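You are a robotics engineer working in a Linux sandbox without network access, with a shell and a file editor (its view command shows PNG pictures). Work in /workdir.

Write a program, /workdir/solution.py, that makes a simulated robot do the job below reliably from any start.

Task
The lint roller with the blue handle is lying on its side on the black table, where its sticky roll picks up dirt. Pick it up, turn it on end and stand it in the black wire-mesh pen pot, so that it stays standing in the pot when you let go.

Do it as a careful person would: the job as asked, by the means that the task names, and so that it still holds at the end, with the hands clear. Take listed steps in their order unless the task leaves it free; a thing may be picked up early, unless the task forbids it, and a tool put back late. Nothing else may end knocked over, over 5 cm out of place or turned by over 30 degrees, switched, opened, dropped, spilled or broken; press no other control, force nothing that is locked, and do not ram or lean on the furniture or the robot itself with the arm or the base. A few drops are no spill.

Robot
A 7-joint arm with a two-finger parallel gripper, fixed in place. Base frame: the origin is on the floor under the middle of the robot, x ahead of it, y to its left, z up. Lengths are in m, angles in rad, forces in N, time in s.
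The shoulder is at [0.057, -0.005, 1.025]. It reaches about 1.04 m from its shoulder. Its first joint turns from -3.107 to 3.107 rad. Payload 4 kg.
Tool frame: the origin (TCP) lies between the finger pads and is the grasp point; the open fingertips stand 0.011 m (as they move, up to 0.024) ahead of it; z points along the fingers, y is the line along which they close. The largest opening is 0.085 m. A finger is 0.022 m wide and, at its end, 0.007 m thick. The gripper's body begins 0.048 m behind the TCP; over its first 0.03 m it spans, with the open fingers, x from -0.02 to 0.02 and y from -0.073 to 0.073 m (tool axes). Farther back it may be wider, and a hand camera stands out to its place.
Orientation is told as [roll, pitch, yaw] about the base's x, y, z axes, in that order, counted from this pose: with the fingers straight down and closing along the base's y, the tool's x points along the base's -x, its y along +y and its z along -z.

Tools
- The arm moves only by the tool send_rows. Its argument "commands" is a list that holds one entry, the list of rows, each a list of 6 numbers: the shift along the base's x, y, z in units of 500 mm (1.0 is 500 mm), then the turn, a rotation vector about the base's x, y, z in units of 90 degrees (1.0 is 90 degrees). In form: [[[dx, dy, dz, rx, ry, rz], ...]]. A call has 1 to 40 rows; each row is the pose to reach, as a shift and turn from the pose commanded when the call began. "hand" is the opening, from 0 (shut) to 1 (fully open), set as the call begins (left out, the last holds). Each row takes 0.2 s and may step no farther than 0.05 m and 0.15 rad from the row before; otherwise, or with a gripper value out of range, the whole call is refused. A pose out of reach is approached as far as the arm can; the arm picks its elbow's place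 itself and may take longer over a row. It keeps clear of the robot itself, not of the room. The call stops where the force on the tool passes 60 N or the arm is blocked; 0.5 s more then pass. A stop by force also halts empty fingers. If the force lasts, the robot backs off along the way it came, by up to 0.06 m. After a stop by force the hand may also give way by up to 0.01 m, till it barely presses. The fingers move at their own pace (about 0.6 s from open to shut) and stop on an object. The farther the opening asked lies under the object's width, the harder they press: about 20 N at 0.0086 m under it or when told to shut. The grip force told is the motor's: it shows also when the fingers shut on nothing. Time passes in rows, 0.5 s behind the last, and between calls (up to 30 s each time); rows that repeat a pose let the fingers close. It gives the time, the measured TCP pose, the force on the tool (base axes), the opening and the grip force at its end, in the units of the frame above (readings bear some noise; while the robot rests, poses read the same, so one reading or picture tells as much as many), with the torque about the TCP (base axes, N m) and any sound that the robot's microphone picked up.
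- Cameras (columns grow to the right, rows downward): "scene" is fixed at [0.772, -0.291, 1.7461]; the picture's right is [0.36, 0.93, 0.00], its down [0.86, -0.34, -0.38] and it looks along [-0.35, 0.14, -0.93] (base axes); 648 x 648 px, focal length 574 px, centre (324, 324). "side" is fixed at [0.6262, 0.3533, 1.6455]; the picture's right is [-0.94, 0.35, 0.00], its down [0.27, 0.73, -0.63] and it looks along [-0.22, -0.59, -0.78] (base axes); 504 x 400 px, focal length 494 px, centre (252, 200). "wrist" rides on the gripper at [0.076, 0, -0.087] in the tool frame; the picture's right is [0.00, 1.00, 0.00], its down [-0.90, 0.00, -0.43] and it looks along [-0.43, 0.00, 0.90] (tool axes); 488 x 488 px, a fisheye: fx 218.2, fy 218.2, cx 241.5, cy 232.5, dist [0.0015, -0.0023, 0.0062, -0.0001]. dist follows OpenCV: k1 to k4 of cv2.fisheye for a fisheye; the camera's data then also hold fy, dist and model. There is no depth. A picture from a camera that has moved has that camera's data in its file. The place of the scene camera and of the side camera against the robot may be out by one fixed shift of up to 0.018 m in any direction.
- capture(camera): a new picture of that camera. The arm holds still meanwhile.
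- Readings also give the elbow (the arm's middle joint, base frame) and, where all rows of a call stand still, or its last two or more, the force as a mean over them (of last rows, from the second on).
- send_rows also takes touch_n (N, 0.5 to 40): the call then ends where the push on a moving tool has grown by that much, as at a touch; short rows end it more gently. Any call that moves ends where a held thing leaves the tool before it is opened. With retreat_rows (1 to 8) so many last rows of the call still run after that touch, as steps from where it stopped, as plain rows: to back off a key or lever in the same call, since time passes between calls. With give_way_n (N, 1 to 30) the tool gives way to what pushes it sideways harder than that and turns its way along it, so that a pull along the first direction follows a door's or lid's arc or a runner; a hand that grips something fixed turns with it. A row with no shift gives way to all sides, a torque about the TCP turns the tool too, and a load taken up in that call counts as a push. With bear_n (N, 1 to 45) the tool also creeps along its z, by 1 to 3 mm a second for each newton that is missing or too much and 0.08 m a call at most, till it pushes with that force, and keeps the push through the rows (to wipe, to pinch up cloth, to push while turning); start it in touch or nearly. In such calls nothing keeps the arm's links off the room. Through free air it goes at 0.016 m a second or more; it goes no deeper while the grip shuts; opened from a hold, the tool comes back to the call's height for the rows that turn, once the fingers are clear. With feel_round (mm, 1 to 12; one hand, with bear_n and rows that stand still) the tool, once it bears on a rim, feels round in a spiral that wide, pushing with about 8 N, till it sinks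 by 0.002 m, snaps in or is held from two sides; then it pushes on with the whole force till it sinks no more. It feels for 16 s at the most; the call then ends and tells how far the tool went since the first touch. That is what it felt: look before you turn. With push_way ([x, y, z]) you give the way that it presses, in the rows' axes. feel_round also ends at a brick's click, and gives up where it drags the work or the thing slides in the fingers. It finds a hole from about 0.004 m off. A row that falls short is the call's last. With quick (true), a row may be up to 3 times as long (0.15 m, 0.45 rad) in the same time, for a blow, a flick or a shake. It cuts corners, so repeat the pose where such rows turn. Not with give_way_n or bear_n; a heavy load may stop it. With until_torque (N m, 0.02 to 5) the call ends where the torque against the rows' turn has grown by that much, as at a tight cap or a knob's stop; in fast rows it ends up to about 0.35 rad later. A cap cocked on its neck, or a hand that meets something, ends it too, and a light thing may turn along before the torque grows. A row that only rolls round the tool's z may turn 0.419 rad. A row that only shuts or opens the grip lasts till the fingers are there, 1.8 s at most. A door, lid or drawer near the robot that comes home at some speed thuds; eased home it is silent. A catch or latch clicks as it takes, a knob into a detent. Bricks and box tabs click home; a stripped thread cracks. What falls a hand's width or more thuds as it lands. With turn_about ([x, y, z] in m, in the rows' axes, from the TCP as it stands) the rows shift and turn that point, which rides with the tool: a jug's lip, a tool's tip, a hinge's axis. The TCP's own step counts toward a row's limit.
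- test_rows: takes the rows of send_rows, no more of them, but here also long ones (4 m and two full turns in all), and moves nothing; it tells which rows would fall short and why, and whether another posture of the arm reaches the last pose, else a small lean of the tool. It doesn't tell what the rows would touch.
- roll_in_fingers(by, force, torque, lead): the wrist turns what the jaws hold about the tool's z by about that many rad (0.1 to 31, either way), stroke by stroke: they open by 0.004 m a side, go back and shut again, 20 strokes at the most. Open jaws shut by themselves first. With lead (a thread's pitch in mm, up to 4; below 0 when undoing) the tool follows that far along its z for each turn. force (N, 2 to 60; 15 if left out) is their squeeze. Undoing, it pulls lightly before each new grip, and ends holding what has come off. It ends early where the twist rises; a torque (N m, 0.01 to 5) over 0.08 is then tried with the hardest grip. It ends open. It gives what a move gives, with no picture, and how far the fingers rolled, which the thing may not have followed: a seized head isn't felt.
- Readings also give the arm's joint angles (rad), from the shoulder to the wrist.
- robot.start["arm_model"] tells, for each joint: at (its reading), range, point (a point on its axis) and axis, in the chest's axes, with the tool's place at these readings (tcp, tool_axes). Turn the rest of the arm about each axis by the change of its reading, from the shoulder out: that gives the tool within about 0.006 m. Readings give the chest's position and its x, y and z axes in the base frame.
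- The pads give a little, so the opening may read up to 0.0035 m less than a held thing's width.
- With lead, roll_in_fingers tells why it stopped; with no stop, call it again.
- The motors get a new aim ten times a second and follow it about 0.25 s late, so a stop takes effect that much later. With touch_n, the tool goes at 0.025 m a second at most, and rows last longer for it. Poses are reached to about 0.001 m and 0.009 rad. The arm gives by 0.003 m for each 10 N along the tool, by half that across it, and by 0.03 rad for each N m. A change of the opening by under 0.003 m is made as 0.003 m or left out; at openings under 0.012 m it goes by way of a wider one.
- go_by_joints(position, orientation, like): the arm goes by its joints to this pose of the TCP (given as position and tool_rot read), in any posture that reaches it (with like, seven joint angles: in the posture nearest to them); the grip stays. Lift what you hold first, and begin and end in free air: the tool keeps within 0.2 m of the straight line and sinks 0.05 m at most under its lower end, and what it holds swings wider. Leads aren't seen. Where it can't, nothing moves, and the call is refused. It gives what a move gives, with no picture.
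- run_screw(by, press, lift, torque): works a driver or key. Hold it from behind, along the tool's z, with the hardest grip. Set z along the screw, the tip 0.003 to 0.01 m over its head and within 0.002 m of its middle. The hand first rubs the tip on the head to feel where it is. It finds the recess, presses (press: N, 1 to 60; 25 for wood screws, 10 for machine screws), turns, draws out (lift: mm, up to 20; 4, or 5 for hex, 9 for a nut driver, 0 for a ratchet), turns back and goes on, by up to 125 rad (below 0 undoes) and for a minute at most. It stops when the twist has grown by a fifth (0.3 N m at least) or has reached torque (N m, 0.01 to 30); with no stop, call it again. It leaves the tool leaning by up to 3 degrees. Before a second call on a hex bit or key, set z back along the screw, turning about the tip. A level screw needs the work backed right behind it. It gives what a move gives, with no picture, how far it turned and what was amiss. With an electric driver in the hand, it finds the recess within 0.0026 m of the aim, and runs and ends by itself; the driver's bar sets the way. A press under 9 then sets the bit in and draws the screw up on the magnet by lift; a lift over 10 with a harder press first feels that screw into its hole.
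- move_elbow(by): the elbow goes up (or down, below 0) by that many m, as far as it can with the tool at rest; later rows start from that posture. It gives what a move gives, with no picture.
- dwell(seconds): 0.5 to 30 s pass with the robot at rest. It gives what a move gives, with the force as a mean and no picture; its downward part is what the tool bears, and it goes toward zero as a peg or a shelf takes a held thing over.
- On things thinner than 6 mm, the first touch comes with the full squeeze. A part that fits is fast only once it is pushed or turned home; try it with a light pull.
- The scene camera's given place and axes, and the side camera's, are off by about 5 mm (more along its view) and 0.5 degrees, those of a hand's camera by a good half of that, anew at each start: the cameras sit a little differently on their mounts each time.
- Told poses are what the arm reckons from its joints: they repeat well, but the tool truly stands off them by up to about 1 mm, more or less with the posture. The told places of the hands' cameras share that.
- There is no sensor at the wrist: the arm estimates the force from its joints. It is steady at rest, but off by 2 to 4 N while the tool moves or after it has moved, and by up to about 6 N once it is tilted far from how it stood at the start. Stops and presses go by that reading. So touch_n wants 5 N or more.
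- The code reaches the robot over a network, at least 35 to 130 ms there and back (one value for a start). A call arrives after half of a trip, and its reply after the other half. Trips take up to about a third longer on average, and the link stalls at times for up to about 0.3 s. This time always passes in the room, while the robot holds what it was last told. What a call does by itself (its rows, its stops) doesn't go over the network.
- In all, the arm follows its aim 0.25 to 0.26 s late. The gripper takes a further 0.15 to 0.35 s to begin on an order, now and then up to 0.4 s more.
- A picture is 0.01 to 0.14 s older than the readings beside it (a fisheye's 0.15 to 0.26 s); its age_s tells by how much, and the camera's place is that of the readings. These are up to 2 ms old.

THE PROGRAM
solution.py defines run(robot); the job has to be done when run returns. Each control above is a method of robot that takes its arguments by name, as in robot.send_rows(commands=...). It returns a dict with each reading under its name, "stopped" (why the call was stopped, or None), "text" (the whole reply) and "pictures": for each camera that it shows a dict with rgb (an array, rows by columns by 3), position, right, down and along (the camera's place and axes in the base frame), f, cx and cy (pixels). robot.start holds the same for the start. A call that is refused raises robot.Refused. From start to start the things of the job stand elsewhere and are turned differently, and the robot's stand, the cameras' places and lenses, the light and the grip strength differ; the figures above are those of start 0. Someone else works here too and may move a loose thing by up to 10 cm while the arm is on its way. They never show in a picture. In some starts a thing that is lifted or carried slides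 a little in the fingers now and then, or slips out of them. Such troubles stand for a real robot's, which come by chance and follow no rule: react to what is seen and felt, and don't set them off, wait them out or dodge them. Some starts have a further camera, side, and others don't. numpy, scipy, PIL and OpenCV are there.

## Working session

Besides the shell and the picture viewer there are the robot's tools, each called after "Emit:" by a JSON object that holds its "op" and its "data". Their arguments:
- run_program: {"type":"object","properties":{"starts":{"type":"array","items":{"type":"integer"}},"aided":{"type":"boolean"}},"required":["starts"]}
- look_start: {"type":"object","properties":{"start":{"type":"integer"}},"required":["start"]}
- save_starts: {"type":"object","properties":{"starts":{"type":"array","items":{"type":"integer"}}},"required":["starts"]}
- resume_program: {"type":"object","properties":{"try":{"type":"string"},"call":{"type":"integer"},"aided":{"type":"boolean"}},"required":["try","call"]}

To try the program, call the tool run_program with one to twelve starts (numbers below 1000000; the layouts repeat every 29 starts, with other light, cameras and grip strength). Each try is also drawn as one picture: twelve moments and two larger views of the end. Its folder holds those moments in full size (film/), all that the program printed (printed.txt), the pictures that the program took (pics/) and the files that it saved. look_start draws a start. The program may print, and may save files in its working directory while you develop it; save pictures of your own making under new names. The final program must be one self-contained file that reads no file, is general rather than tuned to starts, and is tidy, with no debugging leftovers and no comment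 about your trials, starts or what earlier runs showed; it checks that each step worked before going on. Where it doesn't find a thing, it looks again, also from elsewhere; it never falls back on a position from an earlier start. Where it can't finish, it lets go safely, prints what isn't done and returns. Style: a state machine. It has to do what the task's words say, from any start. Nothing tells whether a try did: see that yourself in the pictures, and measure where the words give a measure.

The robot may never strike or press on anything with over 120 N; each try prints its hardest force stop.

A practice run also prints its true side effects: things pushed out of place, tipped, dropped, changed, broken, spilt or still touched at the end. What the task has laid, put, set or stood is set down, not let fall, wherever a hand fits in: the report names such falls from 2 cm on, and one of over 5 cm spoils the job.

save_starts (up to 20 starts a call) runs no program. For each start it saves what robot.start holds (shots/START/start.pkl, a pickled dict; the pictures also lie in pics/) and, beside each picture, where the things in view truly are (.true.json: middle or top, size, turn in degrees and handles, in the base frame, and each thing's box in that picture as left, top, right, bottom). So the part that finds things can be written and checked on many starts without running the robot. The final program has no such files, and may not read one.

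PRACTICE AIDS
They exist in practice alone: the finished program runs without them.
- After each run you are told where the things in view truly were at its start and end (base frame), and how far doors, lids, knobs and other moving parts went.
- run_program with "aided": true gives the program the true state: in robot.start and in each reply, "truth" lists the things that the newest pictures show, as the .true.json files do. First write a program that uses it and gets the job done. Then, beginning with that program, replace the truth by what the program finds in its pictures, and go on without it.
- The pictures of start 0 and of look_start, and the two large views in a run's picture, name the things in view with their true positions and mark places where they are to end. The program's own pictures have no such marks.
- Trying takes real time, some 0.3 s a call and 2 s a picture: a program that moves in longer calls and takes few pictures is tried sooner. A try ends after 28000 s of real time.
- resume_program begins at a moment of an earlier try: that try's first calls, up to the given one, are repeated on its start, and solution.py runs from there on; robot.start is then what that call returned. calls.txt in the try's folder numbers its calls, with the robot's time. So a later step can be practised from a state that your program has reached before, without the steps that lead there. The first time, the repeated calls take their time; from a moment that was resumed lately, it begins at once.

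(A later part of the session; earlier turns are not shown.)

```bash
cd /workdir && ls && cat src/10_head.py && cat src/30_plan.py
```

```text
build.sh
crops.py
dev
mont.py
pics
runs
shots
solution.py
src
src_v2
src_v3
src_v4
src_v5
start0
summ.py
v
"""Stand the lint roller in the wire-mesh pen pot.

The roller is taken by the neck of its handle, turned on end and set down on the
end cap of its roll.  Where it lies so that the arm cannot take it that way, it
is first laid down again nearer and better turned.  The fixed cameras give rough
places; all that needs care is measured with the wrist camera.

Lengths are in m and angles in rad.  A tool frame is a 3 x 3 matrix whose columns
are the tool's axes.  A roller's axis points from the handle to the roll, and a
station is a distance along that axis from the roller's middle.
"""
import itertools
from collections import Counter, namedtuple
from enum import Enum

import cv2
import numpy as np
from scipy import ndimage
from scipy.signal import fftconvolve
from scipy.spatial.transform import Rotation, Slerp

UP = np.array([0.0, 0.0, 1.0])
TABLE_Z = 0.76

HANDLE_STATIONS = (-0.1068, -0.072, -0.022, 0.0027)
HANDLE_RADII = (0.0103, 0.0137, 0.0097, 0.0152)
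ROLL_START, ROLL_END, ROLL_RADIUS = 0.003, 0.1045, 0.0263
HALF_LENGTH = 0.108
LYING_Z, STANDING_Z = TABLE_Z + ROLL_RADIUS, TABLE_Z + HALF_LENGTH

POT_RADIUS = 0.040
POT_RIM_Z = TABLE_Z + 0.098
POT_FLOOR_Z = TABLE_Z + 0.004
POT_WIRE = 0.002

Pose = namedtuple("Pose", "position tool")
Roller = namedtuple("Roller", "middle axis")


# ---------------------------------------------------------------- geometry

def length(vectors):
    return np.linalg.norm(vectors, axis=-1)


def unit(vectors):
    return vectors / np.maximum(length(vectors), 1e-9)[..., None]


def level(angles):
    """Horizontal unit vectors with these headings."""
    return np.stack([np.cos(angles), np.sin(angles), np.zeros_like(angles)], -1)


def heading(vectors):
    return np.arctan2(vectors[..., 1], vectors[..., 0])


def turn(vectors):
    """Rotation matrices of rotation vectors."""
    vectors = np.asarray(vectors, float)
    return Rotation.from_rotvec(vectors.reshape(-1, 3)).as_matrix().reshape(vectors.shape + (3,))


def inverted(frames):
    return np.swapaxes(frames, -1, -2)


def turn_between(first, second):
    """Rotation vectors that take the first frames to the second."""
    relative = second @ inverted(first)
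    return Rotation.from_matrix(relative.reshape(-1, 3, 3)).as_rotvec().reshape(relative.shape[:-1])


def rotated(frames, vectors):
    return (frames @ np.asarray(vectors, float)[..., None])[..., 0]


def combinations(*ranges):
    """One array for each range; together they run through all combinations."""
    return np.array(list(itertools.product(*ranges)), float).T


def chosen(group, index):
    """One or some of the many poses, rollers or grips that a group holds."""
    return type(group)(*(member[index] for member in group))


def plane_grid(centre, reach, step, height):
    """A square of points on a level plane; the first index runs along x."""
    offsets = np.arange(-round(reach / step), round(reach / step) + 1) * step
    x, y = np.meshgrid(centre[0] + offsets, centre[1] + offsets, indexing="ij")
    return np.stack([x, y, np.full_like(x, height)], -1)


def ramp(values, low, high):
    return np.clip((values - low) / (high - low), 0.0, 1.0)


def roller_radius(stations):
    return np.where(stations < ROLL_START, np.interp(stations, HANDLE_STATIONS, HANDLE_RADII), ROLL_RADIUS)


def spine(roller):
    """Points along the roller's axis, on a new last-but-one index."""
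    stations = np.linspace(-HALF_LENGTH, HALF_LENGTH, 7)[:, None]
    return roller.middle[..., None, :] + stations * roller.axis[..., None, :]


def is_standing(roller):
    return bool(np.all(roller.axis[..., 2] < -0.9))


def displacement(first, second):
    """How far any part of a roller lies from the same part of another."""
    return length(spine(first) - spine(second)).max()


def gap_to_roller(points, roller):
    """Distance of points from the roller's surface, negative inside."""
    offsets = points - roller.middle
    along = (offsets * roller.axis).sum(-1)
    across = length(offsets - along[..., None] * roller.axis)
    gaps = []
    for start, end, radius in ((-HALF_LENGTH, ROLL_START, np.interp(along, HANDLE_STATIONS, HANDLE_RADII)),
                               (ROLL_START, HALF_LENGTH, ROLL_RADIUS)):
        past, beside = np.maximum(start - along, along - end), across - radius
        gaps.append(np.hypot(np.maximum(past, 0), np.maximum(beside, 0)) + np.minimum(np.maximum(past, beside), 0))
    return np.minimum(*gaps)


def gap_to_pot(points, pot):
    """Distance of points from the cylinder that holds the pot."""
    beside = length(points[..., :2] - pot[:2]) - POT_RADIUS - POT_WIRE
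    above = points[..., 2] - POT_RIM_Z
    return np.hypot(np.maximum(beside, 0), np.maximum(above, 0))


def in_tool(roller, pose):
    return Roller(pose.tool.T @ (roller.middle - pose.position), pose.tool.T @ roller.axis)


def in_base(held, pose):
    return Roller(pose.position + rotated(pose.tool, held.middle), rotated(pose.tool, held.axis))


# ---------------------------------------------------------------- kinematics

class Kinematics:
    """The arm's model, for many postures at once."""

    def __init__(self, start):
        model = start["arm_model"]
        chest, origin = np.array(start["chest axes"]).T, np.array(start["chest position"])
        self.limits = np.array(model["range"])
        self.points = np.array(model["point"]) @ chest.T + origin
        self.axes = unit(np.array(model["axis"]) @ chest.T)
        self.tcp = chest @ model["tcp"] + origin
        self.tool = Rotation.from_matrix(chest @ np.array(model["tool_axes"]).T).as_matrix()
        points, axes, pose = self.forward(-np.array([model["at"]]))
        self.points, self.axes, self.tcp, self.tool = points[0], axes[0], pose.position[0], pose.tool[0]
        self.shoulder = np.array([*self.points[0, :2], self.points[1, 2]])
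        self.upper_arm, self.forearm = np.diff(self.points[[1, 3, 5], 2])
        self.hand = self.tcp[2] - self.points[5, 2]
        self.reach = self.upper_arm + self.forearm

    def forward(self, joints):
        """The joints' points and axes, and the tool's pose."""
        rotation, shift = np.tile(np.eye(3), (len(joints), 1, 1)), np.zeros((len(joints), 3))
        points, axes = np.empty((2, len(joints), 7, 3))
        for j in range(7):
            points[:, j] = rotation @ self.points[j] + shift
            axes[:, j] = rotation @ self.axes[j]
            rotation = rotation @ turn(joints[:, j, None] * self.axes[j])
            shift = points[:, j] - rotation @ self.points[j]
        return points, axes, Pose(rotation @ self.tcp + shift, rotation @ self.tool)

    def to_wrist(self, pose):
        return pose.position - self.hand * pose.tool[..., 2] - self.shoulder

    def pulled_in(self, pose, margin=0.015):
        """The pose, moved level toward the shoulder if the wrist would be out of reach."""
        wrist = self.to_wrist(pose)
        allowed = np.sqrt(np.maximum((self.reach - margin) ** 2 - wrist[..., 2] ** 2, 0))
        excess = np.maximum(length(wrist[..., :2]) - allowed, 0)
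        return Pose(pose.position - excess[..., None] * level(heading(wrist)), pose.tool)

    def inverse(self, pose, wrist_side):
        """Elbow-up postures for poses; `wrist_side` (1 or -1) is the way that the wrist bends."""
        wrist = self.to_wrist(pose)
        distance, upper, lower = length(wrist), self.upper_arm, self.forearm
        elbow = np.arccos(np.clip((distance ** 2 - upper ** 2 - lower ** 2) / (2 * upper * lower), -1, 1))
        swing = heading(wrist)
        lean = np.arccos(wrist[:, 2] / distance) - np.arctan2(lower * np.sin(elbow), upper + lower * np.cos(elbow))
        forearm = turn(swing[:, None] * UP) @ turn((lean + elbow)[:, None] * (0, 1, 0))
        rest = inverted(forearm) @ pose.tool @ self.tool.T
        return np.stack([swing, lean, 0 * swing, elbow,
                         -np.arctan2(wrist_side * rest[:, 1, 2], wrist_side * rest[:, 0, 2]),
                         wrist_side * np.arccos(np.clip(rest[:, 2, 2], -1, 1)),
                         -np.arctan2(wrist_side * rest[:, 2, 1], -wrist_side * rest[:, 2, 0])], -1)

    def strain(self, joints):
        """Zero for an easy posture, more near the joints' ends, infinite at them."""
        spare = np.minimum(joints - self.limits[:, 0], self.limits[:, 1] - joints)
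        cost = 3 * (ramp(-spare, -0.4, -0.08) ** 2).sum(-1) + 3 * np.maximum(-joints[:, 1], 0)
        return np.where(spare.min(-1) < 0.08, np.inf, cost)

    def path_strain(self, joints, path):
        """The worst strain as the arm follows a path from these postures, with the least joint motion."""
        worst = np.zeros(len(joints))
        for goal in path:
            for _ in range(5):
                points, axes, pose = self.forward(joints)
                error = np.hstack([goal.position - pose.position, 0.3 * turn_between(pose.tool, goal.tool)])
                slopes = np.concatenate([np.cross(axes, pose.position[:, None] - points), 0.3 * axes], -1)
                damped = inverted(slopes) @ slopes + 2e-5 * np.eye(6)
                step = (slopes @ np.linalg.solve(damped, error[..., None]))[..., 0]
                joints = joints + step / np.maximum(length(step) / 0.4, 1)[:, None]
            worst = np.maximum(worst, np.where(length(error) < 0.003, self.strain(joints), np.inf))
        return worst


# ---------------------------------------------------------------- planning

# The hand and wrist as balls: x, y, z in the tool frame, and radius.
HAND_BALLS = np.array([(0, side * y, z, radius) for side in (-1, 1) for y, z, radius in
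                       ((0.027, 0.008, 0.016), (0.034, -0.025, 0.022), (0.042, -0.068, 0.028))]
                      + [(0, 0, -0.125, 0.045), (-0.045, 0, -0.106, 0.028), (0.083, 0, -0.104, 0.026),
                         (0.055, -0.025, -0.157, 0.03), (0.055, 0.025, -0.157, 0.03),
                         (0, 0, -0.19, 0.046), (0, 0, -0.25, 0.046), (0, 0, -0.31, 0.06)])
HAND_RADII = HAND_BALLS[:, 3]
GRASP_OPENING = 0.042
NECK = -0.027
BEST_LEAN = np.radians(35)
RELAY_LIFT = 0.018
# The height of the carried roller's lowest point: over bare table, and over the pot or other things.
LOW_CARRY_Z, HIGH_CARRY_Z = TABLE_Z + 0.06, POT_RIM_Z + 0.025
# Where to hold the upright roller to see the pot: how far short of it, and how far aside.
LOOK_OFFSETS = ((0.0, 0.0), (0.04, 0.085), (0.04, -0.085), (0.0, 0.0), (0.12, 0.11), (0.12, -0.11))
WITHDRAWAL = 0.11
# The headings with which the hand may hold the upright roller.
BEARINGS = np.radians(np.arange(0, 360, 10))
# Beyond this station the handle tapers toward its tip, and a grip is not to be trusted.
TAIL = -0.075

# A way to take the handle: `lean` points the fingers toward the roll; `bank` rolls the hand about
# a lying roller, or is its bearing toward a standing one; `facing` is 1 with the camera on the roll's
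# side and -1 with it on the handle's; `shift` moves the grip from the neck toward the handle's tip.
Grip = namedtuple("Grip", "lean bank facing shift")
BEST_GRIP = Grip(BEST_LEAN, 0.0, 1.0, 0.0)
Grasp = namedtuple("Grasp", "grip joints for_pot")


def raised(pose, height):
    return Pose(pose.position + np.asarray(height)[..., None] * UP, pose.tool)


def backed(pose, distance):
    return Pose(pose.position - distance * pose.tool[..., 2], pose.tool)


def hand_balls(pose):
    return pose.position[..., None, :] + HAND_BALLS[:, :3] @ inverted(pose.tool)


def travel(first, second):
    """The length of a move, with three radians of turn counted as a metre."""
    return np.maximum(length(second.position - first.position), length(turn_between(first.tool, second.tool)) / 3)


def grip_place(grip):
    """The station to grip and how far the TCP stays short of the axis, to clear the roll and the table."""
    cos, sin = np.cos(grip.lean), np.abs(np.sin(grip.lean))
    station = np.where(grip.lean >= 0, NECK - 0.005 * sin,
                       np.minimum(NECK, ROLL_START - 0.002 - (0.025 * sin + 0.02) / cos))
    short = np.where(grip.lean >= 0, 0.002, np.maximum(0.002, (0.029 + 0.02 * sin) / cos - 0.048))
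    for opening, tip in ((GRASP_OPENING, 0.022), (0.022, 0.024)):
        depth = (ROLL_RADIUS - 0.0035 - (opening / 2 + 0.009) * np.abs(np.sin(grip.bank))) / np.cos(grip.bank)
        short = np.maximum(short, tip - (depth - 0.011 * sin) / cos)
    return station - grip.shift, short


def grasp_pose(roller, grip):
    lean, bank, facing, _ = (np.asarray(value)[..., None] for value in grip)
    if is_standing(roller):
        inward, grip = level(grip.bank), grip._replace(bank=0.0)
    else:
        inward = np.sin(bank) * np.cross(UP, roller.axis) - np.cos(bank) * UP
    z = np.sin(lean) * roller.axis + np.cos(lean) * inward
    x = facing * (np.cos(lean) * roller.axis - np.sin(lean) * inward)
    station, short = (np.asarray(value)[..., None] for value in grip_place(grip))
    return Pose(roller.middle + station * roller.axis - short * z, np.stack([x, np.cross(z, x), z], -1))


def possible_grips(roller):
    """Grips with the wrist's side, and what each costs as a grip for the pot and as one for relaying."""
    if is_standing(roller):
        *grips, wrist_side = combinations([BEST_LEAN], BEARINGS, [1], [0], (1, -1))
        return Grip(*grips), wrist_side, np.zeros(len(wrist_side)), np.full(len(wrist_side), np.inf)
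    *grips, wrist_side = combinations(np.radians(np.arange(-45, 41, 5)), np.radians(np.arange(-45, 46, 5)),
                                      (1, -1), (0.0, 0.03, 0.06), (1, -1))
    lean, bank, facing, shift = grips = Grip(*grips)
    station, short = grip_place(grips)
    camera_low = facing * lean < np.radians(-21)
    shallow = short + 0.011 * np.abs(np.tan(lean)) > 0.0245
    costs = np.where(camera_low | shallow | (station < 0.012 - HALF_LENGTH), np.inf, 4 * np.abs(bank))
    suits_pot = (facing > 0) & (shift == 0) & (lean > np.radians(24)) & (np.abs(bank) < np.radians(26))
    return (grips, wrist_side, costs + np.where(suits_pot, 8 * np.abs(lean - BEST_LEAN), np.inf),
            costs + 2 * np.abs(lean) + 150 * (NECK - station))


def upright_pose(held, foot, bearing):
    """The pose in which the held roller stands upright on `foot`, with the hand pointing along `bearing`."""
    side = unit((0, 1, 0) - held.axis[1] * held.axis)
    ahead = level(bearing)
    down = np.broadcast_to(-UP, ahead.shape)
    tool = np.stack([down, np.cross(ahead, down), ahead], -1) @ np.array([held.axis, side, np.cross(held.axis, side)])
    return Pose(foot - rotated(tool, held.middle + HALF_LENGTH * held.axis), tool)


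def shortfall(gaps, wanted, least):
    """A cost that grows from 0 as a gap falls under `wanted`, and is infinite under `least`."""
    return np.where(gaps < least, np.inf, 3 * ramp(-gaps, -wanted, -least) ** 2)


def cheapest(costs, count):
    """The indices of up to `count` finite costs, the lowest first."""
    return np.argsort(costs)[:min(np.isfinite(costs).sum(), count)]


class Planner:
    """Chooses poses and postures that the arm can reach with room to spare."""

    def __init__(self, kinematics):
        self.kinematics = kinematics
        self.table = None
        self.pot, self.pot_doubt = None, 0.0

    def crowding(self, path, mind_pot=True):
        """The cost of the hand's nearness to the pot, the robot's stand and the edge of the known room."""
        worst = 0.0
        for pose in path:
            balls, radii = hand_balls(pose), HAND_RADII
            stand = np.hypot(length(balls[..., :2] - self.kinematics.shoulder[:2]), np.maximum(balls[..., 2] - 1.0, 0))
            cost = shortfall((stand - radii).min(1), 0.22, 0.12)
            if self.table is not None:
                cost += 40 * np.maximum(0.13 - (self.table.room(balls) - radii).min(1), 0)
            if mind_pot and self.pot is not None:
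                cost += shortfall((gap_to_pot(balls, self.pot) - radii).min(1) - self.pot_doubt, 0.035, 0.003)
            worst = np.maximum(worst, cost)
        return worst

    def hover_pose(self, grasp):
        return self.kinematics.pulled_in(raised(backed(grasp, 0.1), 0.09))

    def descent(self, grasp):
        """The way from hovering to the grasp and a little up again."""
        hover, ready = self.hover_pose(grasp), backed(grasp, 0.045)
        between = Pose((hover.position + ready.position) / 2, grasp.tool)
        return [hover, between, ready, grasp, raised(grasp, RELAY_LIFT)]

    def grasp_costs(self, rollers, grips, wrist_sides):
        """The cost of each grasp, and the posture to hover in before it."""
        kinematics = self.kinematics
        grasps = grasp_pose(rollers, grips)
        path = self.descent(grasps)
        joints = kinematics.inverse(path[0], wrist_sides)
        costs = self.crowding(path) + kinematics.strain(joints)
        costs[length(kinematics.to_wrist(grasps)) > kinematics.reach - 0.01] = np.inf
        left = np.isfinite(costs)
        if left.any():
            costs[left] += kinematics.path_strain(joints[left], [chosen(pose, left) for pose in path])
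        return costs, joints

    def grasps(self, roller, joints_now, failed):
        """A few ways to take the roller, the best first; those that suit standing it in the pot lead."""
        kinematics = self.kinematics
        grips, wrist_side, pot_costs, relay_costs = possible_grips(roller)
        costs, joints = self.grasp_costs(roller, grips, wrist_side)
        for_pot = np.isfinite(pot_costs) & ((costs < 4) | np.isinf(relay_costs))
        costs += np.where(for_pot, pot_costs, 100 + relay_costs) + 0.15 * np.abs(joints - joints_now).max(1)
        costs += self.crowding([kinematics.forward(joints_now + share * (joints - joints_now))[2]
                                for share in (0.2, 0.4, 0.6, 0.8)], mind_pot=False).clip(max=20)

        def like(grip):
            alike = np.hypot(grips.lean - grip.lean, grips.bank - grip.bank) < np.radians(8)
            return alike & (grips.facing == grip.facing) & (grips.shift == grip.shift)

        for grip in failed:
            costs[like(grip)] = np.inf
        for _ in range(12):
            i = costs.argmin()
            if np.isinf(costs[i]):
                return
            grip = chosen(grips, i)
            costs[like(grip) & (wrist_side == wrist_side[i])] = np.inf
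            holding = kinematics.inverse(chosen(grasp_pose(roller, grip), None), wrist_side[i])[0]
            if for_pot[i] or self.relays(roller, grip, holding):
                yield Grasp(grip, joints[i], for_pot[i])

    def spin(self, pose, joints_now):
        """The pose turned well round its own axis, whichever way there is more room; or None."""
        angles = np.array([-1.5, 1.5, -1.0, 1.0])
        positions = np.tile(pose.position, (4, 1))
        path = [Pose(positions, pose.tool @ turn(share * angles[:, None] * UP)) for share in (0.5, 1)]
        costs = self.crowding(path) + self.kinematics.path_strain(np.tile(joints_now, (4, 1)), path) - np.abs(angles)
        return chosen(path[-1], costs.argmin()) if np.isfinite(costs.min()) else None

    def relays(self, roller, grip, joints_now):
        """Paths that lay the gripped roller down where it can be taken for the pot, the best first."""
        neck = roller.middle + NECK * roller.axis
        offsets = np.arange(-0.36, 0.37, 0.04)
        x, y, swing = combinations(offsets, offsets, np.radians(np.arange(-180, 181, 15)))
        shift = np.stack([x, y, 0 * x], -1)

        def laid(share, index):
            axis = level(heading(roller.axis) + share * swing[index])
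            return Roller(neck + share * shift[index] - NECK * axis, axis)

        goals = laid(1.0, slice(None))
        costs = 5 * length(shift) + 0.6 * np.abs(swing)
        costs += shortfall(self.table.bare(spine(goals)).min(1), 0.08, 0.035)
        costs += shortfall(self.table.top(spine(goals)).min(1), 0.22, 0.08)
        costs += shortfall(gap_to_pot(spine(goals), self.pot).min(1), 0.16, 0.07)
        index = np.flatnonzero(np.isfinite(costs))
        if len(index):
            best = Grip(*np.outer(BEST_GRIP, np.ones(len(index))))
            costs[index] += 2 * np.minimum(*(self.grasp_costs(laid(1.0, index), best, side)[0] for side in (1, -1)))
        index = cheapest(costs, 300)
        if not len(index):
            return []
        costs, path = costs[index], []
        for share in np.linspace(0, 1, 13):
            carried = laid(share, index)
            path.append(raised(grasp_pose(carried, grip._replace(bank=grip.bank * (1 - share))), RELAY_LIFT))
            if share > 0.2:
                costs += shortfall(gap_to_pot(spine(carried), self.pot).min(1) - self.pot_doubt, 0.08, 0.035) / 3
        path.append(raised(path[-1], 0.001 - RELAY_LIFT))
        whole = path + [backed(path[-1], 0.05), self.hover_pose(path[-1])]
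        costs += self.crowding(whole) + self.kinematics.path_strain(np.tile(joints_now, (len(index), 1)), whole)
        return [[chosen(pose, i) for pose in path] for i in cheapest(costs, 8)]

    def look_pose(self, held, bearing, offset=(0.0, 0.0)):
        """Upright and higher than the pot, where the wrist camera sees both."""
        beside = offset[1] * level(bearing + np.pi / 2) - offset[0] * level(bearing)
        return upright_pose(held, self.pot + (HIGH_CARRY_Z - TABLE_Z) * UP + beside, bearing)

    def way_in(self, held, bearing):
        """Over the pot, down in it, and withdrawn from the standing roller."""
        down = upright_pose(held, self.pot, bearing)
        return [self.look_pose(held, bearing), down, backed(down, WITHDRAWAL)]

    def pot_distance(self, roller):
        """How far the roller is from the pot, seen from above."""
        return length((spine(roller) - self.pot)[..., :2]).min(-1) - POT_RADIUS

    def lifted(self, held, pose, low=LOW_CARRY_Z):
        """The pose, at the height at which to carry the roller there; `low` holds over bare table."""
        roller = in_base(held, pose)
        clear = np.minimum(ramp(self.pot_distance(roller), 0.09, 0.14),
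                           ramp(self.table.bare(spine(roller)).min(-1), 0.03, 0.07))
        lowest = np.minimum(spine(roller)[..., 2].min(-1) - ROLL_RADIUS * length(roller.axis[..., :2]),
                            (hand_balls(pose)[..., 2] - HAND_RADII).min(-1))
        return self.kinematics.pulled_in(raised(pose, HIGH_CARRY_Z + clear * (low - HIGH_CARRY_Z) - lowest))

    def upendings(self, held, pose_now, joints_now):
        """Ways to turn the roller on end over a free place beside the pot, the best first."""
        bearing, wrist_side, standoff, swing = combinations(BEARINGS, (0, 1, -1), (0.16, 0.24), (-0.8, 0.0, 0.8))
        place = self.pot + standoff[:, None] * level(heading(pose_now.position - self.pot) + swing)
        costs = 5 * standoff + shortfall(self.table.top(place), 0.18, 0.04) + ramp(-self.table.bare(place), -0.07, 0)
        goal = upright_pose(held, place + (HIGH_CARRY_Z - TABLE_Z) * UP, bearing)
        path = [self.lifted(held, pose) for pose in self.sweep(held, joints_now, goal, wrist_side)] + [goal]
        return self.best_carries(held, joints_now, path, bearing, costs)

    def carries(self, held, joints_now, offset, failed):
        """Ways to bring the upright roller to where the pot can be seen under it, the best first."""
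        bearing, wrist_side = combinations(BEARINGS, (0, 1, -1))
        costs = np.zeros(len(bearing))
        for tried in failed:
            costs += 5 * ramp(np.cos(bearing - tried), np.cos(0.7), np.cos(0.3))
        *sweep, goal = self.sweep(held, joints_now, self.look_pose(held, bearing, offset), wrist_side)
        path = [self.lifted(held, pose, HIGH_CARRY_Z) for pose in sweep] + [goal]
        return self.best_carries(held, joints_now, path, bearing, costs)

    def sweep(self, held, joints_now, goal, wrist_side):
        """Paths on which the roller's middle goes straight to the goals.

        The hand turns the shortest way (`wrist_side` 0), or as an even motion of the joints would turn it.
        """
        kinematics = self.kinematics
        start, joints = kinematics.forward(joints_now[None])[2], kinematics.inverse(goal, wrist_side)
        path = []
        for share in np.linspace(0, 1, 13)[1:-1]:
            shortest = turn(share * turn_between(start.tool, goal.tool)) @ start.tool
            by_joints = kinematics.forward(joints_now + share * (joints - joints_now))[2].tool
            tool = np.where(wrist_side[:, None, None] == 0, shortest, by_joints)
            middle = (1 - share) * in_base(held, start).middle + share * in_base(held, goal).middle
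            path.append(Pose(middle - rotated(tool, held.middle), tool))
        return path + [goal]

    def best_carries(self, held, joints_now, path, bearing, costs):
        """Of many paths, those that leave the arm able to stand the roller in the pot, each with its bearing.

        In case the roller slides or falls, paths far from the pot and from the table's edge come first.
        """
        way_in = self.way_in(held, bearing)
        costs = costs + self.kinematics.path_strain(np.tile(joints_now, (len(bearing), 1)), path + way_in)
        costs += self.crowding(path) + self.crowding(way_in, mind_pot=False)
        for before, pose in zip([self.kinematics.forward(joints_now[None])[2]] + path, path):
            roller = in_base(held, pose)
            slid = Roller(roller.middle + 0.08 * roller.axis, roller.axis)
            near_pot = ramp(-np.minimum(self.pot_distance(roller), self.pot_distance(slid)), -0.13, -0.04)
            near_edge = ramp(-self.table.top(spine(roller)).min(1), -0.12, 0)
            costs += (1.5 + 10 * (near_pot + near_edge)) * travel(before, pose)
        return [(bearing[i], [chosen(pose, i) for pose in path]) for i in cheapest(costs, 12)]

    def lookouts(self, place, joints_now):
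        """Poses with postures from which the wrist camera has a clear view of a place, the best first."""
        bearing, wrist_side = combinations(np.radians(np.arange(0, 360, 20)), (1, -1))
        ahead = level(bearing)
        above = Roller(np.append(place[:2], TABLE_Z + 0.3) - 0.08 * ahead, ahead)
        poses = grasp_pose(above, BEST_GRIP)
        pulled = self.kinematics.pulled_in(poses)
        joints = self.kinematics.inverse(pulled, wrist_side)
        costs = self.kinematics.strain(joints) + self.crowding([pulled]) + 10 * length(pulled.position - poses.position)
        costs += 0.3 * np.abs(joints - joints_now).max(1)
        return [(chosen(pulled, i), joints[i]) for i in cheapest(costs, 4)]
```

```bash
cd /workdir && cat src/40_arm.py && cat src/50_job.py
```

```text
# ---------------------------------------------------------------- the arm

TOOL_DOWN = np.diag([-1.0, 1.0, -1.0])
FULL_OPENING = 0.085
# Heights of the TCP at which the hand clears the pot, and a standing roller too.
FREE_HEIGHT, SAFE_HEIGHT = POT_RIM_Z + 0.09, POT_FLOOR_Z + 2 * HALF_LENGTH + 0.09


class Dropped(Exception):
    """The roller has left the fingers."""


class Arm:
    """The robot's controls, in terms of poses."""

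    ROWS_PER_CALL = 34

    def __init__(self, robot):
        self.robot = robot
        self.fixed_cameras = [camera for camera in robot.start["pictures"] if camera != "wrist"]
        self.mount = None
        self.holding, self.trail = False, []
        self.note(robot.start)

    def note(self, reply):
        tool = Rotation.from_euler("xyz", reply["tool_rot"]).as_matrix() @ TOOL_DOWN
        self.pose = Pose(np.array(reply["position"], float), tool)
        self.joints = np.array(reply["joint angles"], float)
        self.opening = reply["grip_width"]
        self.stopped = bool(reply.get("stopped"))
        if self.holding and self.opening < 0.013:
            self.holding = False
            raise Dropped

    def view(self, camera, picture):
        if camera != "wrist":
            return View(camera, picture)
        view = View(camera, picture, self.pose, self.opening)
        if self.mount is not None:
            view.position += self.pose.tool @ self.mount
        return view

    def look(self, camera):
        return self.view(camera, self.robot.capture(camera=camera)["pictures"][camera])

    def fixed_views(self):
        return (self.look(camera) for camera in self.fixed_cameras)

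    def is_at(self, pose):
        return (length(pose.position - self.pose.position) < 0.005
                and length(turn_between(self.pose.tool, pose.tool)) < 0.04)

    def rows(self, path):
        rows, before = [], np.zeros(3)
        for pose in path:
            rotation = turn_between(self.pose.tool, pose.tool)
            before = min(rotation, rotation - 2 * np.pi * unit(rotation), key=lambda option: length(option - before))
            rows.append([*((pose.position - self.pose.position) / 0.5).tolist(), *(before / (np.pi / 2)).tolist()])
        return [rows]

    def can_follow(self, path):
        try:
            return not self.robot.test_rows(commands=self.rows(path)).get("would fall short")
        except self.robot.Refused:
            return False

    def follow(self, path, step=0.026, touch=None):
        """Move through some poses, by about `step` a row; tells whether the last was reached.

        Free moves start and end softly.  With `touch` (N) the pace is even and a touch ends the move.
        """
        positions = np.array([pose.position for pose in [self.pose, *path]])
        tools = np.array([pose.tool for pose in [self.pose, *path]])
        spans = travel(Pose(positions[:-1], tools[:-1]), Pose(positions[1:], tools[1:])) / step
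        marks = np.concatenate([[0], np.cumsum(spans + 1e-6)])
        turning = Slerp(marks, Rotation.from_matrix(tools))
        calls = int(np.ceil(marks[-1] / (self.ROWS_PER_CALL - 2)))
        shares = np.linspace(0, 1, int(np.ceil(marks[-1] / calls)) + 3)[1:]
        if touch is None:
            shares = shares ** 2 * (3 - 2 * shares)
        for call in range(calls):
            at = np.minimum((call + shares) / calls * marks[-1], marks[-1])
            places = np.stack([np.interp(at, marks, values) for values in positions.T], -1)
            poses = [Pose(*pair) for pair in zip(places, turning(at).as_matrix())]
            options = {} if touch is None else {"touch_n": touch}
            self.note(self.robot.send_rows(commands=self.rows(poses), **options))
            if self.holding:
                self.trail += [pose for pose, mark in zip(path, marks[1:]) if at[0] <= mark < at[-1]] + [self.pose]
            if self.stopped or not self.is_at(poses[-1]):
                return False
        return True

    def swing_to(self, pose, joints):
        """Go through free air to a pose, in the posture nearest to `joints`; tells whether it was reached."""
        orientation = Rotation.from_matrix(pose.tool @ TOOL_DOWN).as_euler("xyz")
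        try:
            self.note(self.robot.go_by_joints(position=pose.position.tolist(), orientation=orientation.tolist(),
                                              like=joints.tolist()))
        except self.robot.Refused:
            return False
        return self.is_at(pose)

    def set_hand(self, opening):
        self.holding = False
        self.note(self.robot.send_rows(commands=[[[0.0] * 6] * 5], hand=opening / FULL_OPENING))

    def grip(self):
        """Shut the hand; tells whether it holds something as thick as the handle."""
        self.set_hand(0.0)
        self.holding, self.trail = 0.016 < self.opening < 0.034, [self.pose]
        return self.holding

    def rest(self, seconds):
        self.note(self.robot.dwell(seconds=seconds))


# ---------------------------------------------------------------- the job

class State(Enum):
    SURVEY = "finding the roller and the pot"
    SEARCH = "looking for the roller and the pot from elsewhere"
    APPROACH = "reaching the roller"
    INSPECT = "measuring the roller's place"
    TAKE = "taking the handle"
    RELAY = "laying the roller within better reach"
    LIFT = "lifting the roller"
    UPEND = "turning the roller on end beside the pot"
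    SET_DOWN = "setting the roller down to take it anew"
    CARRY = "bringing the roller over the pot"
    ALIGN = "centring the roller over the pot"
    LOWER = "lowering the roller into the pot"
    SEAT = "setting the roller on the pot's floor"
    RELEASE = "letting go of the roller"
    VERIFY = "seeing that the roller stands in the pot"
    RECOVER = "getting clear after a mishap"
    GIVE_UP = "giving up"
    END = "the end"


class Job:
    """The state machine.  Each state's method does one step, checks it and returns the next state."""

    MOST_VISITS = 30
    MOVED_AT_MOST = 0.15
    CLOSE_DOUBT, WRIST_DOUBT, FIXED_DOUBT = 0.004, 0.006, 0.025

    def __init__(self, robot):
        self.robot = robot
        self.arm = Arm(robot)
        self.kinematics = Kinematics(robot.start)
        self.planner = Planner(self.kinematics)
        self.visits = Counter()
        self.trouble = ""
        self.pot_sightings = {}
        self.roller = None
        self.grasp, self.failed_grips, self.missed_takes = None, [], 0
        self.held, self.upending_place = None, None
        self.bearing, self.failed_bearings = None, []
        self.blind_looks, self.corrections = 0, 0

    def run(self):
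        state = State.SURVEY
        while state is not State.END:
            self.visits[state] += 1
            if self.visits[state] > self.MOST_VISITS:
                self.trouble, state = f"no success in {state.value}", State.GIVE_UP
            try:
                state = getattr(self, state.name.lower())()
            except (Dropped, self.robot.Refused):
                state = State.END if state is State.GIVE_UP else State.RECOVER

    # Steps that several states share.

    def see_pot(self, view, roller, anywhere=False):
        """Bring the pot's place up to date from a view; tells whether the view shows it."""
        planner = self.planner
        anywhere = anywhere or planner.pot is None
        centre, reach = (self.kinematics.shoulder, 1.0) if anywhere else (planner.pot, self.MOVED_AT_MOST)
        place = find_pot(view, centre, reach, roller)
        if place is None:
            return False
        before = self.pot_sightings.get(view.camera, planner.pot)
        if view.hand is not None:
            planner.pot, planner.pot_doubt = place, self.WRIST_DOUBT
        elif planner.pot is None or length(place - before) > (0.006 if view.camera in self.pot_sightings else 0.04):
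            planner.pot, planner.pot_doubt = place, self.FIXED_DOUBT
        self.pot_sightings[view.camera] = place
        return True

    def check_pot(self, view, roller):
        """Look for the pot in a wrist view, else with the fixed cameras; tells how far it has moved."""
        before = self.planner.pot
        any(self.see_pot(each, roller) for each in itertools.chain([view], self.arm.fixed_views()))
        return length(self.planner.pot - before)

    def see_held(self):
        """Measure how the roller sits in the fingers.  Gives the view, or None if it does not show that."""
        view = self.arm.look("wrist")
        held = find_held_roller(view, self.held)
        if held is None:
            self.arm.rest(0.5)  # A fresh reading tells whether the roller is still there.
            return None
        self.held = held
        return view

    def held_foot(self):
        roller = in_base(self.held, self.arm.pose)
        return roller.middle + HALF_LENGTH * roller.axis

    def seated_pose(self):
        return upright_pose(self.held, np.append(self.planner.pot[:2], POT_FLOOR_Z), self.bearing)

    def clear_rim(self):
        """Go straight up till the held roller is well above the pot."""
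        lacking = HIGH_CARRY_Z - self.held_foot()[2]
        if lacking > 0.005:
            self.arm.follow([raised(self.arm.pose, lacking)], step=0.01)

    def rise(self, height=FREE_HEIGHT):
        """Go up to this height of the TCP, drawing in only as far as the reach demands."""
        lacking = height - self.arm.pose.position[2]
        return lacking < 0.005 or self.arm.follow(
            [self.kinematics.pulled_in(raised(self.arm.pose, share * lacking), margin)
             for share, margin in ((0.15, 0.002), (0.5, 0.01), (1.0, 0.015))], step=0.018)

    def let_go(self, opening, distance):
        self.arm.set_hand(opening)
        return self.arm.follow([backed(self.arm.pose, distance)], step=0.012)

    def choose_carry(self, options):
        """The first of these paths that the arm can follow, and go on from into the pot; or None."""
        for bearing, path in options:
            if self.arm.can_follow(path + self.planner.way_in(self.held, bearing)):
                self.bearing, self.corrections = bearing, 0
                return path
        self.trouble = "the arm cannot hold the roller upright over the pot"
        return None

    def stands_in_pot(self, views):
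        for view in views:
            roller = find_potted_roller(view, self.planner.pot)
            if roller is not None and self.see_pot(view, roller):
                foot = roller.middle + HALF_LENGTH * roller.axis
                if length((foot - self.pot_sightings[view.camera])[:2]) < POT_RADIUS - 0.01:
                    return True
        return False

    def calibrate(self, view, roller):
        """Learn where the wrist camera truly sits from a second view, with the hand turned about its axis."""
        home = self.arm.pose
        spun = self.planner.spin(home, self.arm.joints)
        if spun is not None and self.arm.follow([spun]):
            second = self.arm.look("wrist")
            self.arm.mount = mount_error([view, second], roller)
            self.see_pot(second, roller)
        self.arm.follow([home])

    def grip_handle(self):
        """From just short of the handle: look once more, close in and grip.  Tells whether it is held as meant."""
        arm = self.arm
        view = arm.look("wrist")
        roller = find_resting_roller(view, self.roller.middle, 0.12) or refit_resting_roller(view, self.roller)
        if roller is None or displacement(roller, self.roller) > 0.012 or self.check_pot(view, roller) > 0.02:
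            return False
        self.roller, pose = roller, grasp_pose(roller, self.grasp.grip)
        if not (arm.follow([backed(pose, 0.035), pose], step=0.005, touch=8) and arm.grip()):
            return False
        meant = self.held = in_tool(roller, arm.pose)
        return self.see_held() is not None and abs((self.held.middle - meant.middle) @ meant.axis) < 0.012

    # The states.

    def survey(self):
        arm, planner = self.arm, self.planner
        if self.visits[State.SURVEY] == 1:
            views = [arm.view(camera, self.robot.start["pictures"][camera]) for camera in arm.fixed_cameras + ["wrist"]]
        else:
            views = [*arm.fixed_views(), arm.look("wrist")]
        sightings = (find_resting_roller(view, self.kinematics.shoulder, 1.15) for view in views)
        roller = next((found for found in sightings if found is not None), None)
        if any(self.see_pot(view, roller) for view in views):
            self.see_pot(views[-1], roller)
        if planner.pot is None:
            return State.SEARCH
        if roller is None or is_standing(roller) and planner.pot_distance(roller) < 0:
            return State.VERIFY if self.stands_in_pot(views) else State.SEARCH
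        roller = find_resting_roller(views[-1], roller.middle, HALF_LENGTH + 0.03) or roller
        if planner.table is None:
            planner.table = TableMap(views, roller, planner.pot, arm.pose)
        self.roller, self.failed_grips = roller, []
        return State.APPROACH

    def search(self):
        scene = View("scene", self.robot.start["pictures"]["scene"])
        middle = scene.position + scene.axes[2] * (TABLE_Z - scene.position[2]) / scene.axes[2, 2]
        turn_index = self.visits[State.SEARCH] - 1
        swing, distance = (0.0, -0.45, 0.45)[turn_index % 3], (0.7, 0.5, 0.9)[turn_index // 3 % 3]
        shoulder = self.kinematics.shoulder
        place = shoulder + distance * level(heading(middle - shoulder) + swing)
        if self.planner.pot is not None and turn_index % 4 == 0:
            place = self.planner.pot
        self.rise(SAFE_HEIGHT)
        any(self.arm.swing_to(pose, joints) for pose, joints in self.planner.lookouts(place, self.arm.joints))
        return State.SURVEY

    def approach(self):
        self.rise(SAFE_HEIGHT if is_standing(self.roller) else FREE_HEIGHT)
        for self.grasp in self.planner.grasps(self.roller, self.arm.joints, self.failed_grips):
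            pose = grasp_pose(self.roller, self.grasp.grip)
            if self.arm.swing_to(self.planner.hover_pose(pose), self.grasp.joints):
                if self.arm.can_follow(self.planner.descent(pose)):
                    return State.INSPECT
                self.failed_grips.append(self.grasp.grip)
        return State.SEARCH

    def inspect(self):
        view = self.arm.look("wrist")
        roller = find_resting_roller(view, self.roller.middle, self.MOVED_AT_MOST + HALF_LENGTH)
        if roller is None:
            return State.SEARCH if self.visits[State.INSPECT] % 2 == 0 else State.SURVEY
        moved = displacement(roller, self.roller)
        if self.arm.mount is None and moved < 0.05 and self.visits[State.INSPECT] < 5:
            self.calibrate(view, roller)
            return State.INSPECT
        self.roller = roller
        if self.check_pot(view, roller) > 0.012 or moved > 0.008:
            return State.APPROACH
        return State.TAKE

    def take(self):
        arm, grip = self.arm, self.grasp.grip
        hover, between, ready = self.planner.descent(grasp_pose(self.roller, grip))[:3]
        arm.set_hand(GRASP_OPENING)
        if arm.follow([hover, between, ready]) and self.grip_handle():
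            self.missed_takes = 0
            return State.LIFT if self.grasp.for_pot else State.RELAY
        arm.set_hand(GRASP_OPENING)
        arm.follow([backed(arm.pose, 0.03), between, hover], step=0.015)
        self.missed_takes += 1
        if self.missed_takes % 2:
            return State.INSPECT
        self.failed_grips.append(grip)
        return State.APPROACH

    def relay(self):
        arm = self.arm
        paths = self.planner.relays(self.roller, self.grasp.grip, arm.joints)
        path = next((path for path in paths if arm.can_follow(path)), None)
        if path is None:
            self.failed_grips.append(self.grasp.grip)
        else:
            self.failed_grips = []
            arm.follow(path[:-1], step=0.02)
            arm.follow([raised(arm.pose, path[-1].position[2] - arm.pose.position[2])], step=0.003, touch=6)
        laid = in_base(self.held, arm.pose)
        self.roller = Roller(np.append(laid.middle[:2], LYING_Z), level(heading(laid.axis)))
        self.let_go(GRASP_OPENING, 0.05)
        arm.follow([self.planner.hover_pose(self.arm.pose)])
        roller = find_resting_roller(arm.look("wrist"), self.roller.middle, self.MOVED_AT_MOST + HALF_LENGTH)
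        if roller is None:
            return State.SURVEY
        self.roller = roller
        return State.APPROACH

    def lift(self):
        self.failed_bearings, self.blind_looks = [], 0
        self.planner.pot_doubt = max(self.planner.pot_doubt, self.WRIST_DOUBT)
        self.rise(self.planner.lifted(self.held, self.arm.pose).position[2])
        view = self.see_held()
        if view is None:
            self.arm.follow([self.kinematics.pulled_in(raised(self.arm.pose, 0.04))])
            return State.LIFT if self.visits[State.LIFT] % 3 else State.UPEND
        self.check_pot(view, in_base(self.held, self.arm.pose))
        return State.UPEND

    def upend(self):
        arm = self.arm
        path = self.choose_carry(self.planner.upendings(self.held, arm.pose, arm.joints))
        if path is None:
            return State.GIVE_UP
        self.upending_place = np.append(in_base(self.held, path[-1]).middle[:2], TABLE_Z)
        reached = arm.follow(path, step=0.022)
        view = self.see_held()
        if view is None or -self.held.middle @ self.held.axis < TAIL:
            return State.SET_DOWN
        self.check_pot(view, in_base(self.held, arm.pose))
        return State.CARRY if reached else State.UPEND

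    def set_down(self):
        arm = self.arm
        stood = upright_pose(self.held, self.upending_place, self.bearing)
        above = raised(stood, max(self.held_foot()[2] - TABLE_Z, 0.03))
        if np.isfinite(self.planner.crowding([chosen(stood, None)])[0]) and arm.can_follow([above, stood]):
            arm.follow([above], step=0.01)
        arm.follow([raised(arm.pose, TABLE_Z - 0.005 - self.held_foot()[2])], step=0.002, touch=6)
        arm.set_hand(GRASP_OPENING)
        return State.RECOVER

    def carry(self):
        arm = self.arm
        self.clear_rim()
        offset = LOOK_OFFSETS[self.blind_looks % len(LOOK_OFFSETS)]
        path = self.choose_carry(self.planner.carries(self.held, arm.joints, offset, self.failed_bearings))
        if path is None:
            return State.GIVE_UP
        return State.ALIGN if arm.follow(path, step=0.018) else State.CARRY

    def align(self):
        arm, planner = self.arm, self.planner
        view = self.see_held()
        roller = in_base(self.held, arm.pose)
        if view is not None and self.see_pot(view, roller):
            planner.pot_doubt = self.CLOSE_DOUBT
        else:
            any(self.see_pot(each, roller, anywhere=self.blind_looks > 2) for each in arm.fixed_views())
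        if view is None or planner.pot_doubt > self.CLOSE_DOUBT:
            self.blind_looks += 1
            if self.blind_looks > 3 * len(LOOK_OFFSETS):
                self.trouble = "the wrist camera does not show both the held roller and the pot"
                return State.GIVE_UP
            if self.blind_looks % 3 == 0:
                self.failed_bearings.append(self.bearing)
            return State.CARRY
        way_in = planner.way_in(self.held, self.bearing)
        if not arm.can_follow(way_in):
            self.failed_bearings.append(self.bearing)
            return State.CARRY
        tolerance = min(0.004 + 0.001 * self.corrections, 0.008)
        if length((self.held_foot() - planner.pot)[:2]) < tolerance and roller.axis[2] < -np.cos(12 * tolerance):
            return State.LOWER
        self.corrections += 1
        self.clear_rim()
        arm.follow(way_in[:1], step=0.015)
        return State.ALIGN

    def lower(self):
        arm = self.arm
        seated = self.seated_pose()
        centred = raised(seated, arm.pose.position[2] - seated.position[2])
        arm.follow([centred, raised(seated, 0.012)], step=0.005, touch=5)
        view = self.see_held() or arm.look("wrist")
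        if mesh_covers(view, in_base(self.held, arm.pose)) and self.held_foot()[2] < POT_FLOOR_Z + 0.04:
            return State.SEAT
        self.clear_rim()
        self.planner.pot_doubt = self.WRIST_DOUBT
        if self.visits[State.LOWER] % 2:
            return State.ALIGN
        self.failed_bearings.append(self.bearing)
        return State.CARRY

    def seat(self):
        arm, seated = self.arm, self.seated_pose()
        if self.held_foot()[2] > POT_FLOOR_Z + 0.008:
            arm.follow([raised(seated, 0.007)], step=0.002, touch=5)
        arm.follow([raised(seated, -0.007)], step=0.001, touch=5)
        touched = arm.stopped
        self.see_held()
        if self.held_foot()[2] < POT_FLOOR_Z + (0.012 if touched else -0.005):
            return State.RELEASE
        if self.visits[State.SEAT] % 3:
            return State.SEAT
        self.clear_rim()
        return State.ALIGN

    def release(self):
        self.let_go(FULL_OPENING, WITHDRAWAL)
        self.arm.follow([self.kinematics.pulled_in(raised(self.arm.pose, 0.06))], step=0.015)
        return State.VERIFY

    def verify(self):
        self.arm.rest(1.0)
        if self.stands_in_pot(itertools.chain([self.arm.look("wrist")], self.arm.fixed_views())):
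            print("Done: the lint roller stands in the pen pot.")
            return State.END
        self.rise(SAFE_HEIGHT)
        return State.SURVEY

    def recover(self):
        if self.arm.holding:
            return State.LIFT if self.grasp.for_pot else State.RELAY
        self.let_go(GRASP_OPENING, 0.04)
        self.rise(SAFE_HEIGHT)
        self.arm.rest(1.5)
        return State.SURVEY

    def give_up(self):
        print(f"Not done: the lint roller is not seen standing in the pen pot ({self.trouble}).")
        arm = self.arm
        if arm.holding:
            if gap_to_pot(self.held_foot() + 0.02 * UP, self.planner.pot) > 0:
                taken = arm.trail[0]
                way_back = [pose for pose in arm.trail[::-1] if pose.position[2] > taken.position[2] + 0.015]
                arm.follow(way_back or [arm.pose])
                arm.follow([taken], step=0.004, touch=6)
            self.let_go(GRASP_OPENING, 0.06)
        self.rise()
        return State.END


def run(robot):
    Job(robot).run()
```

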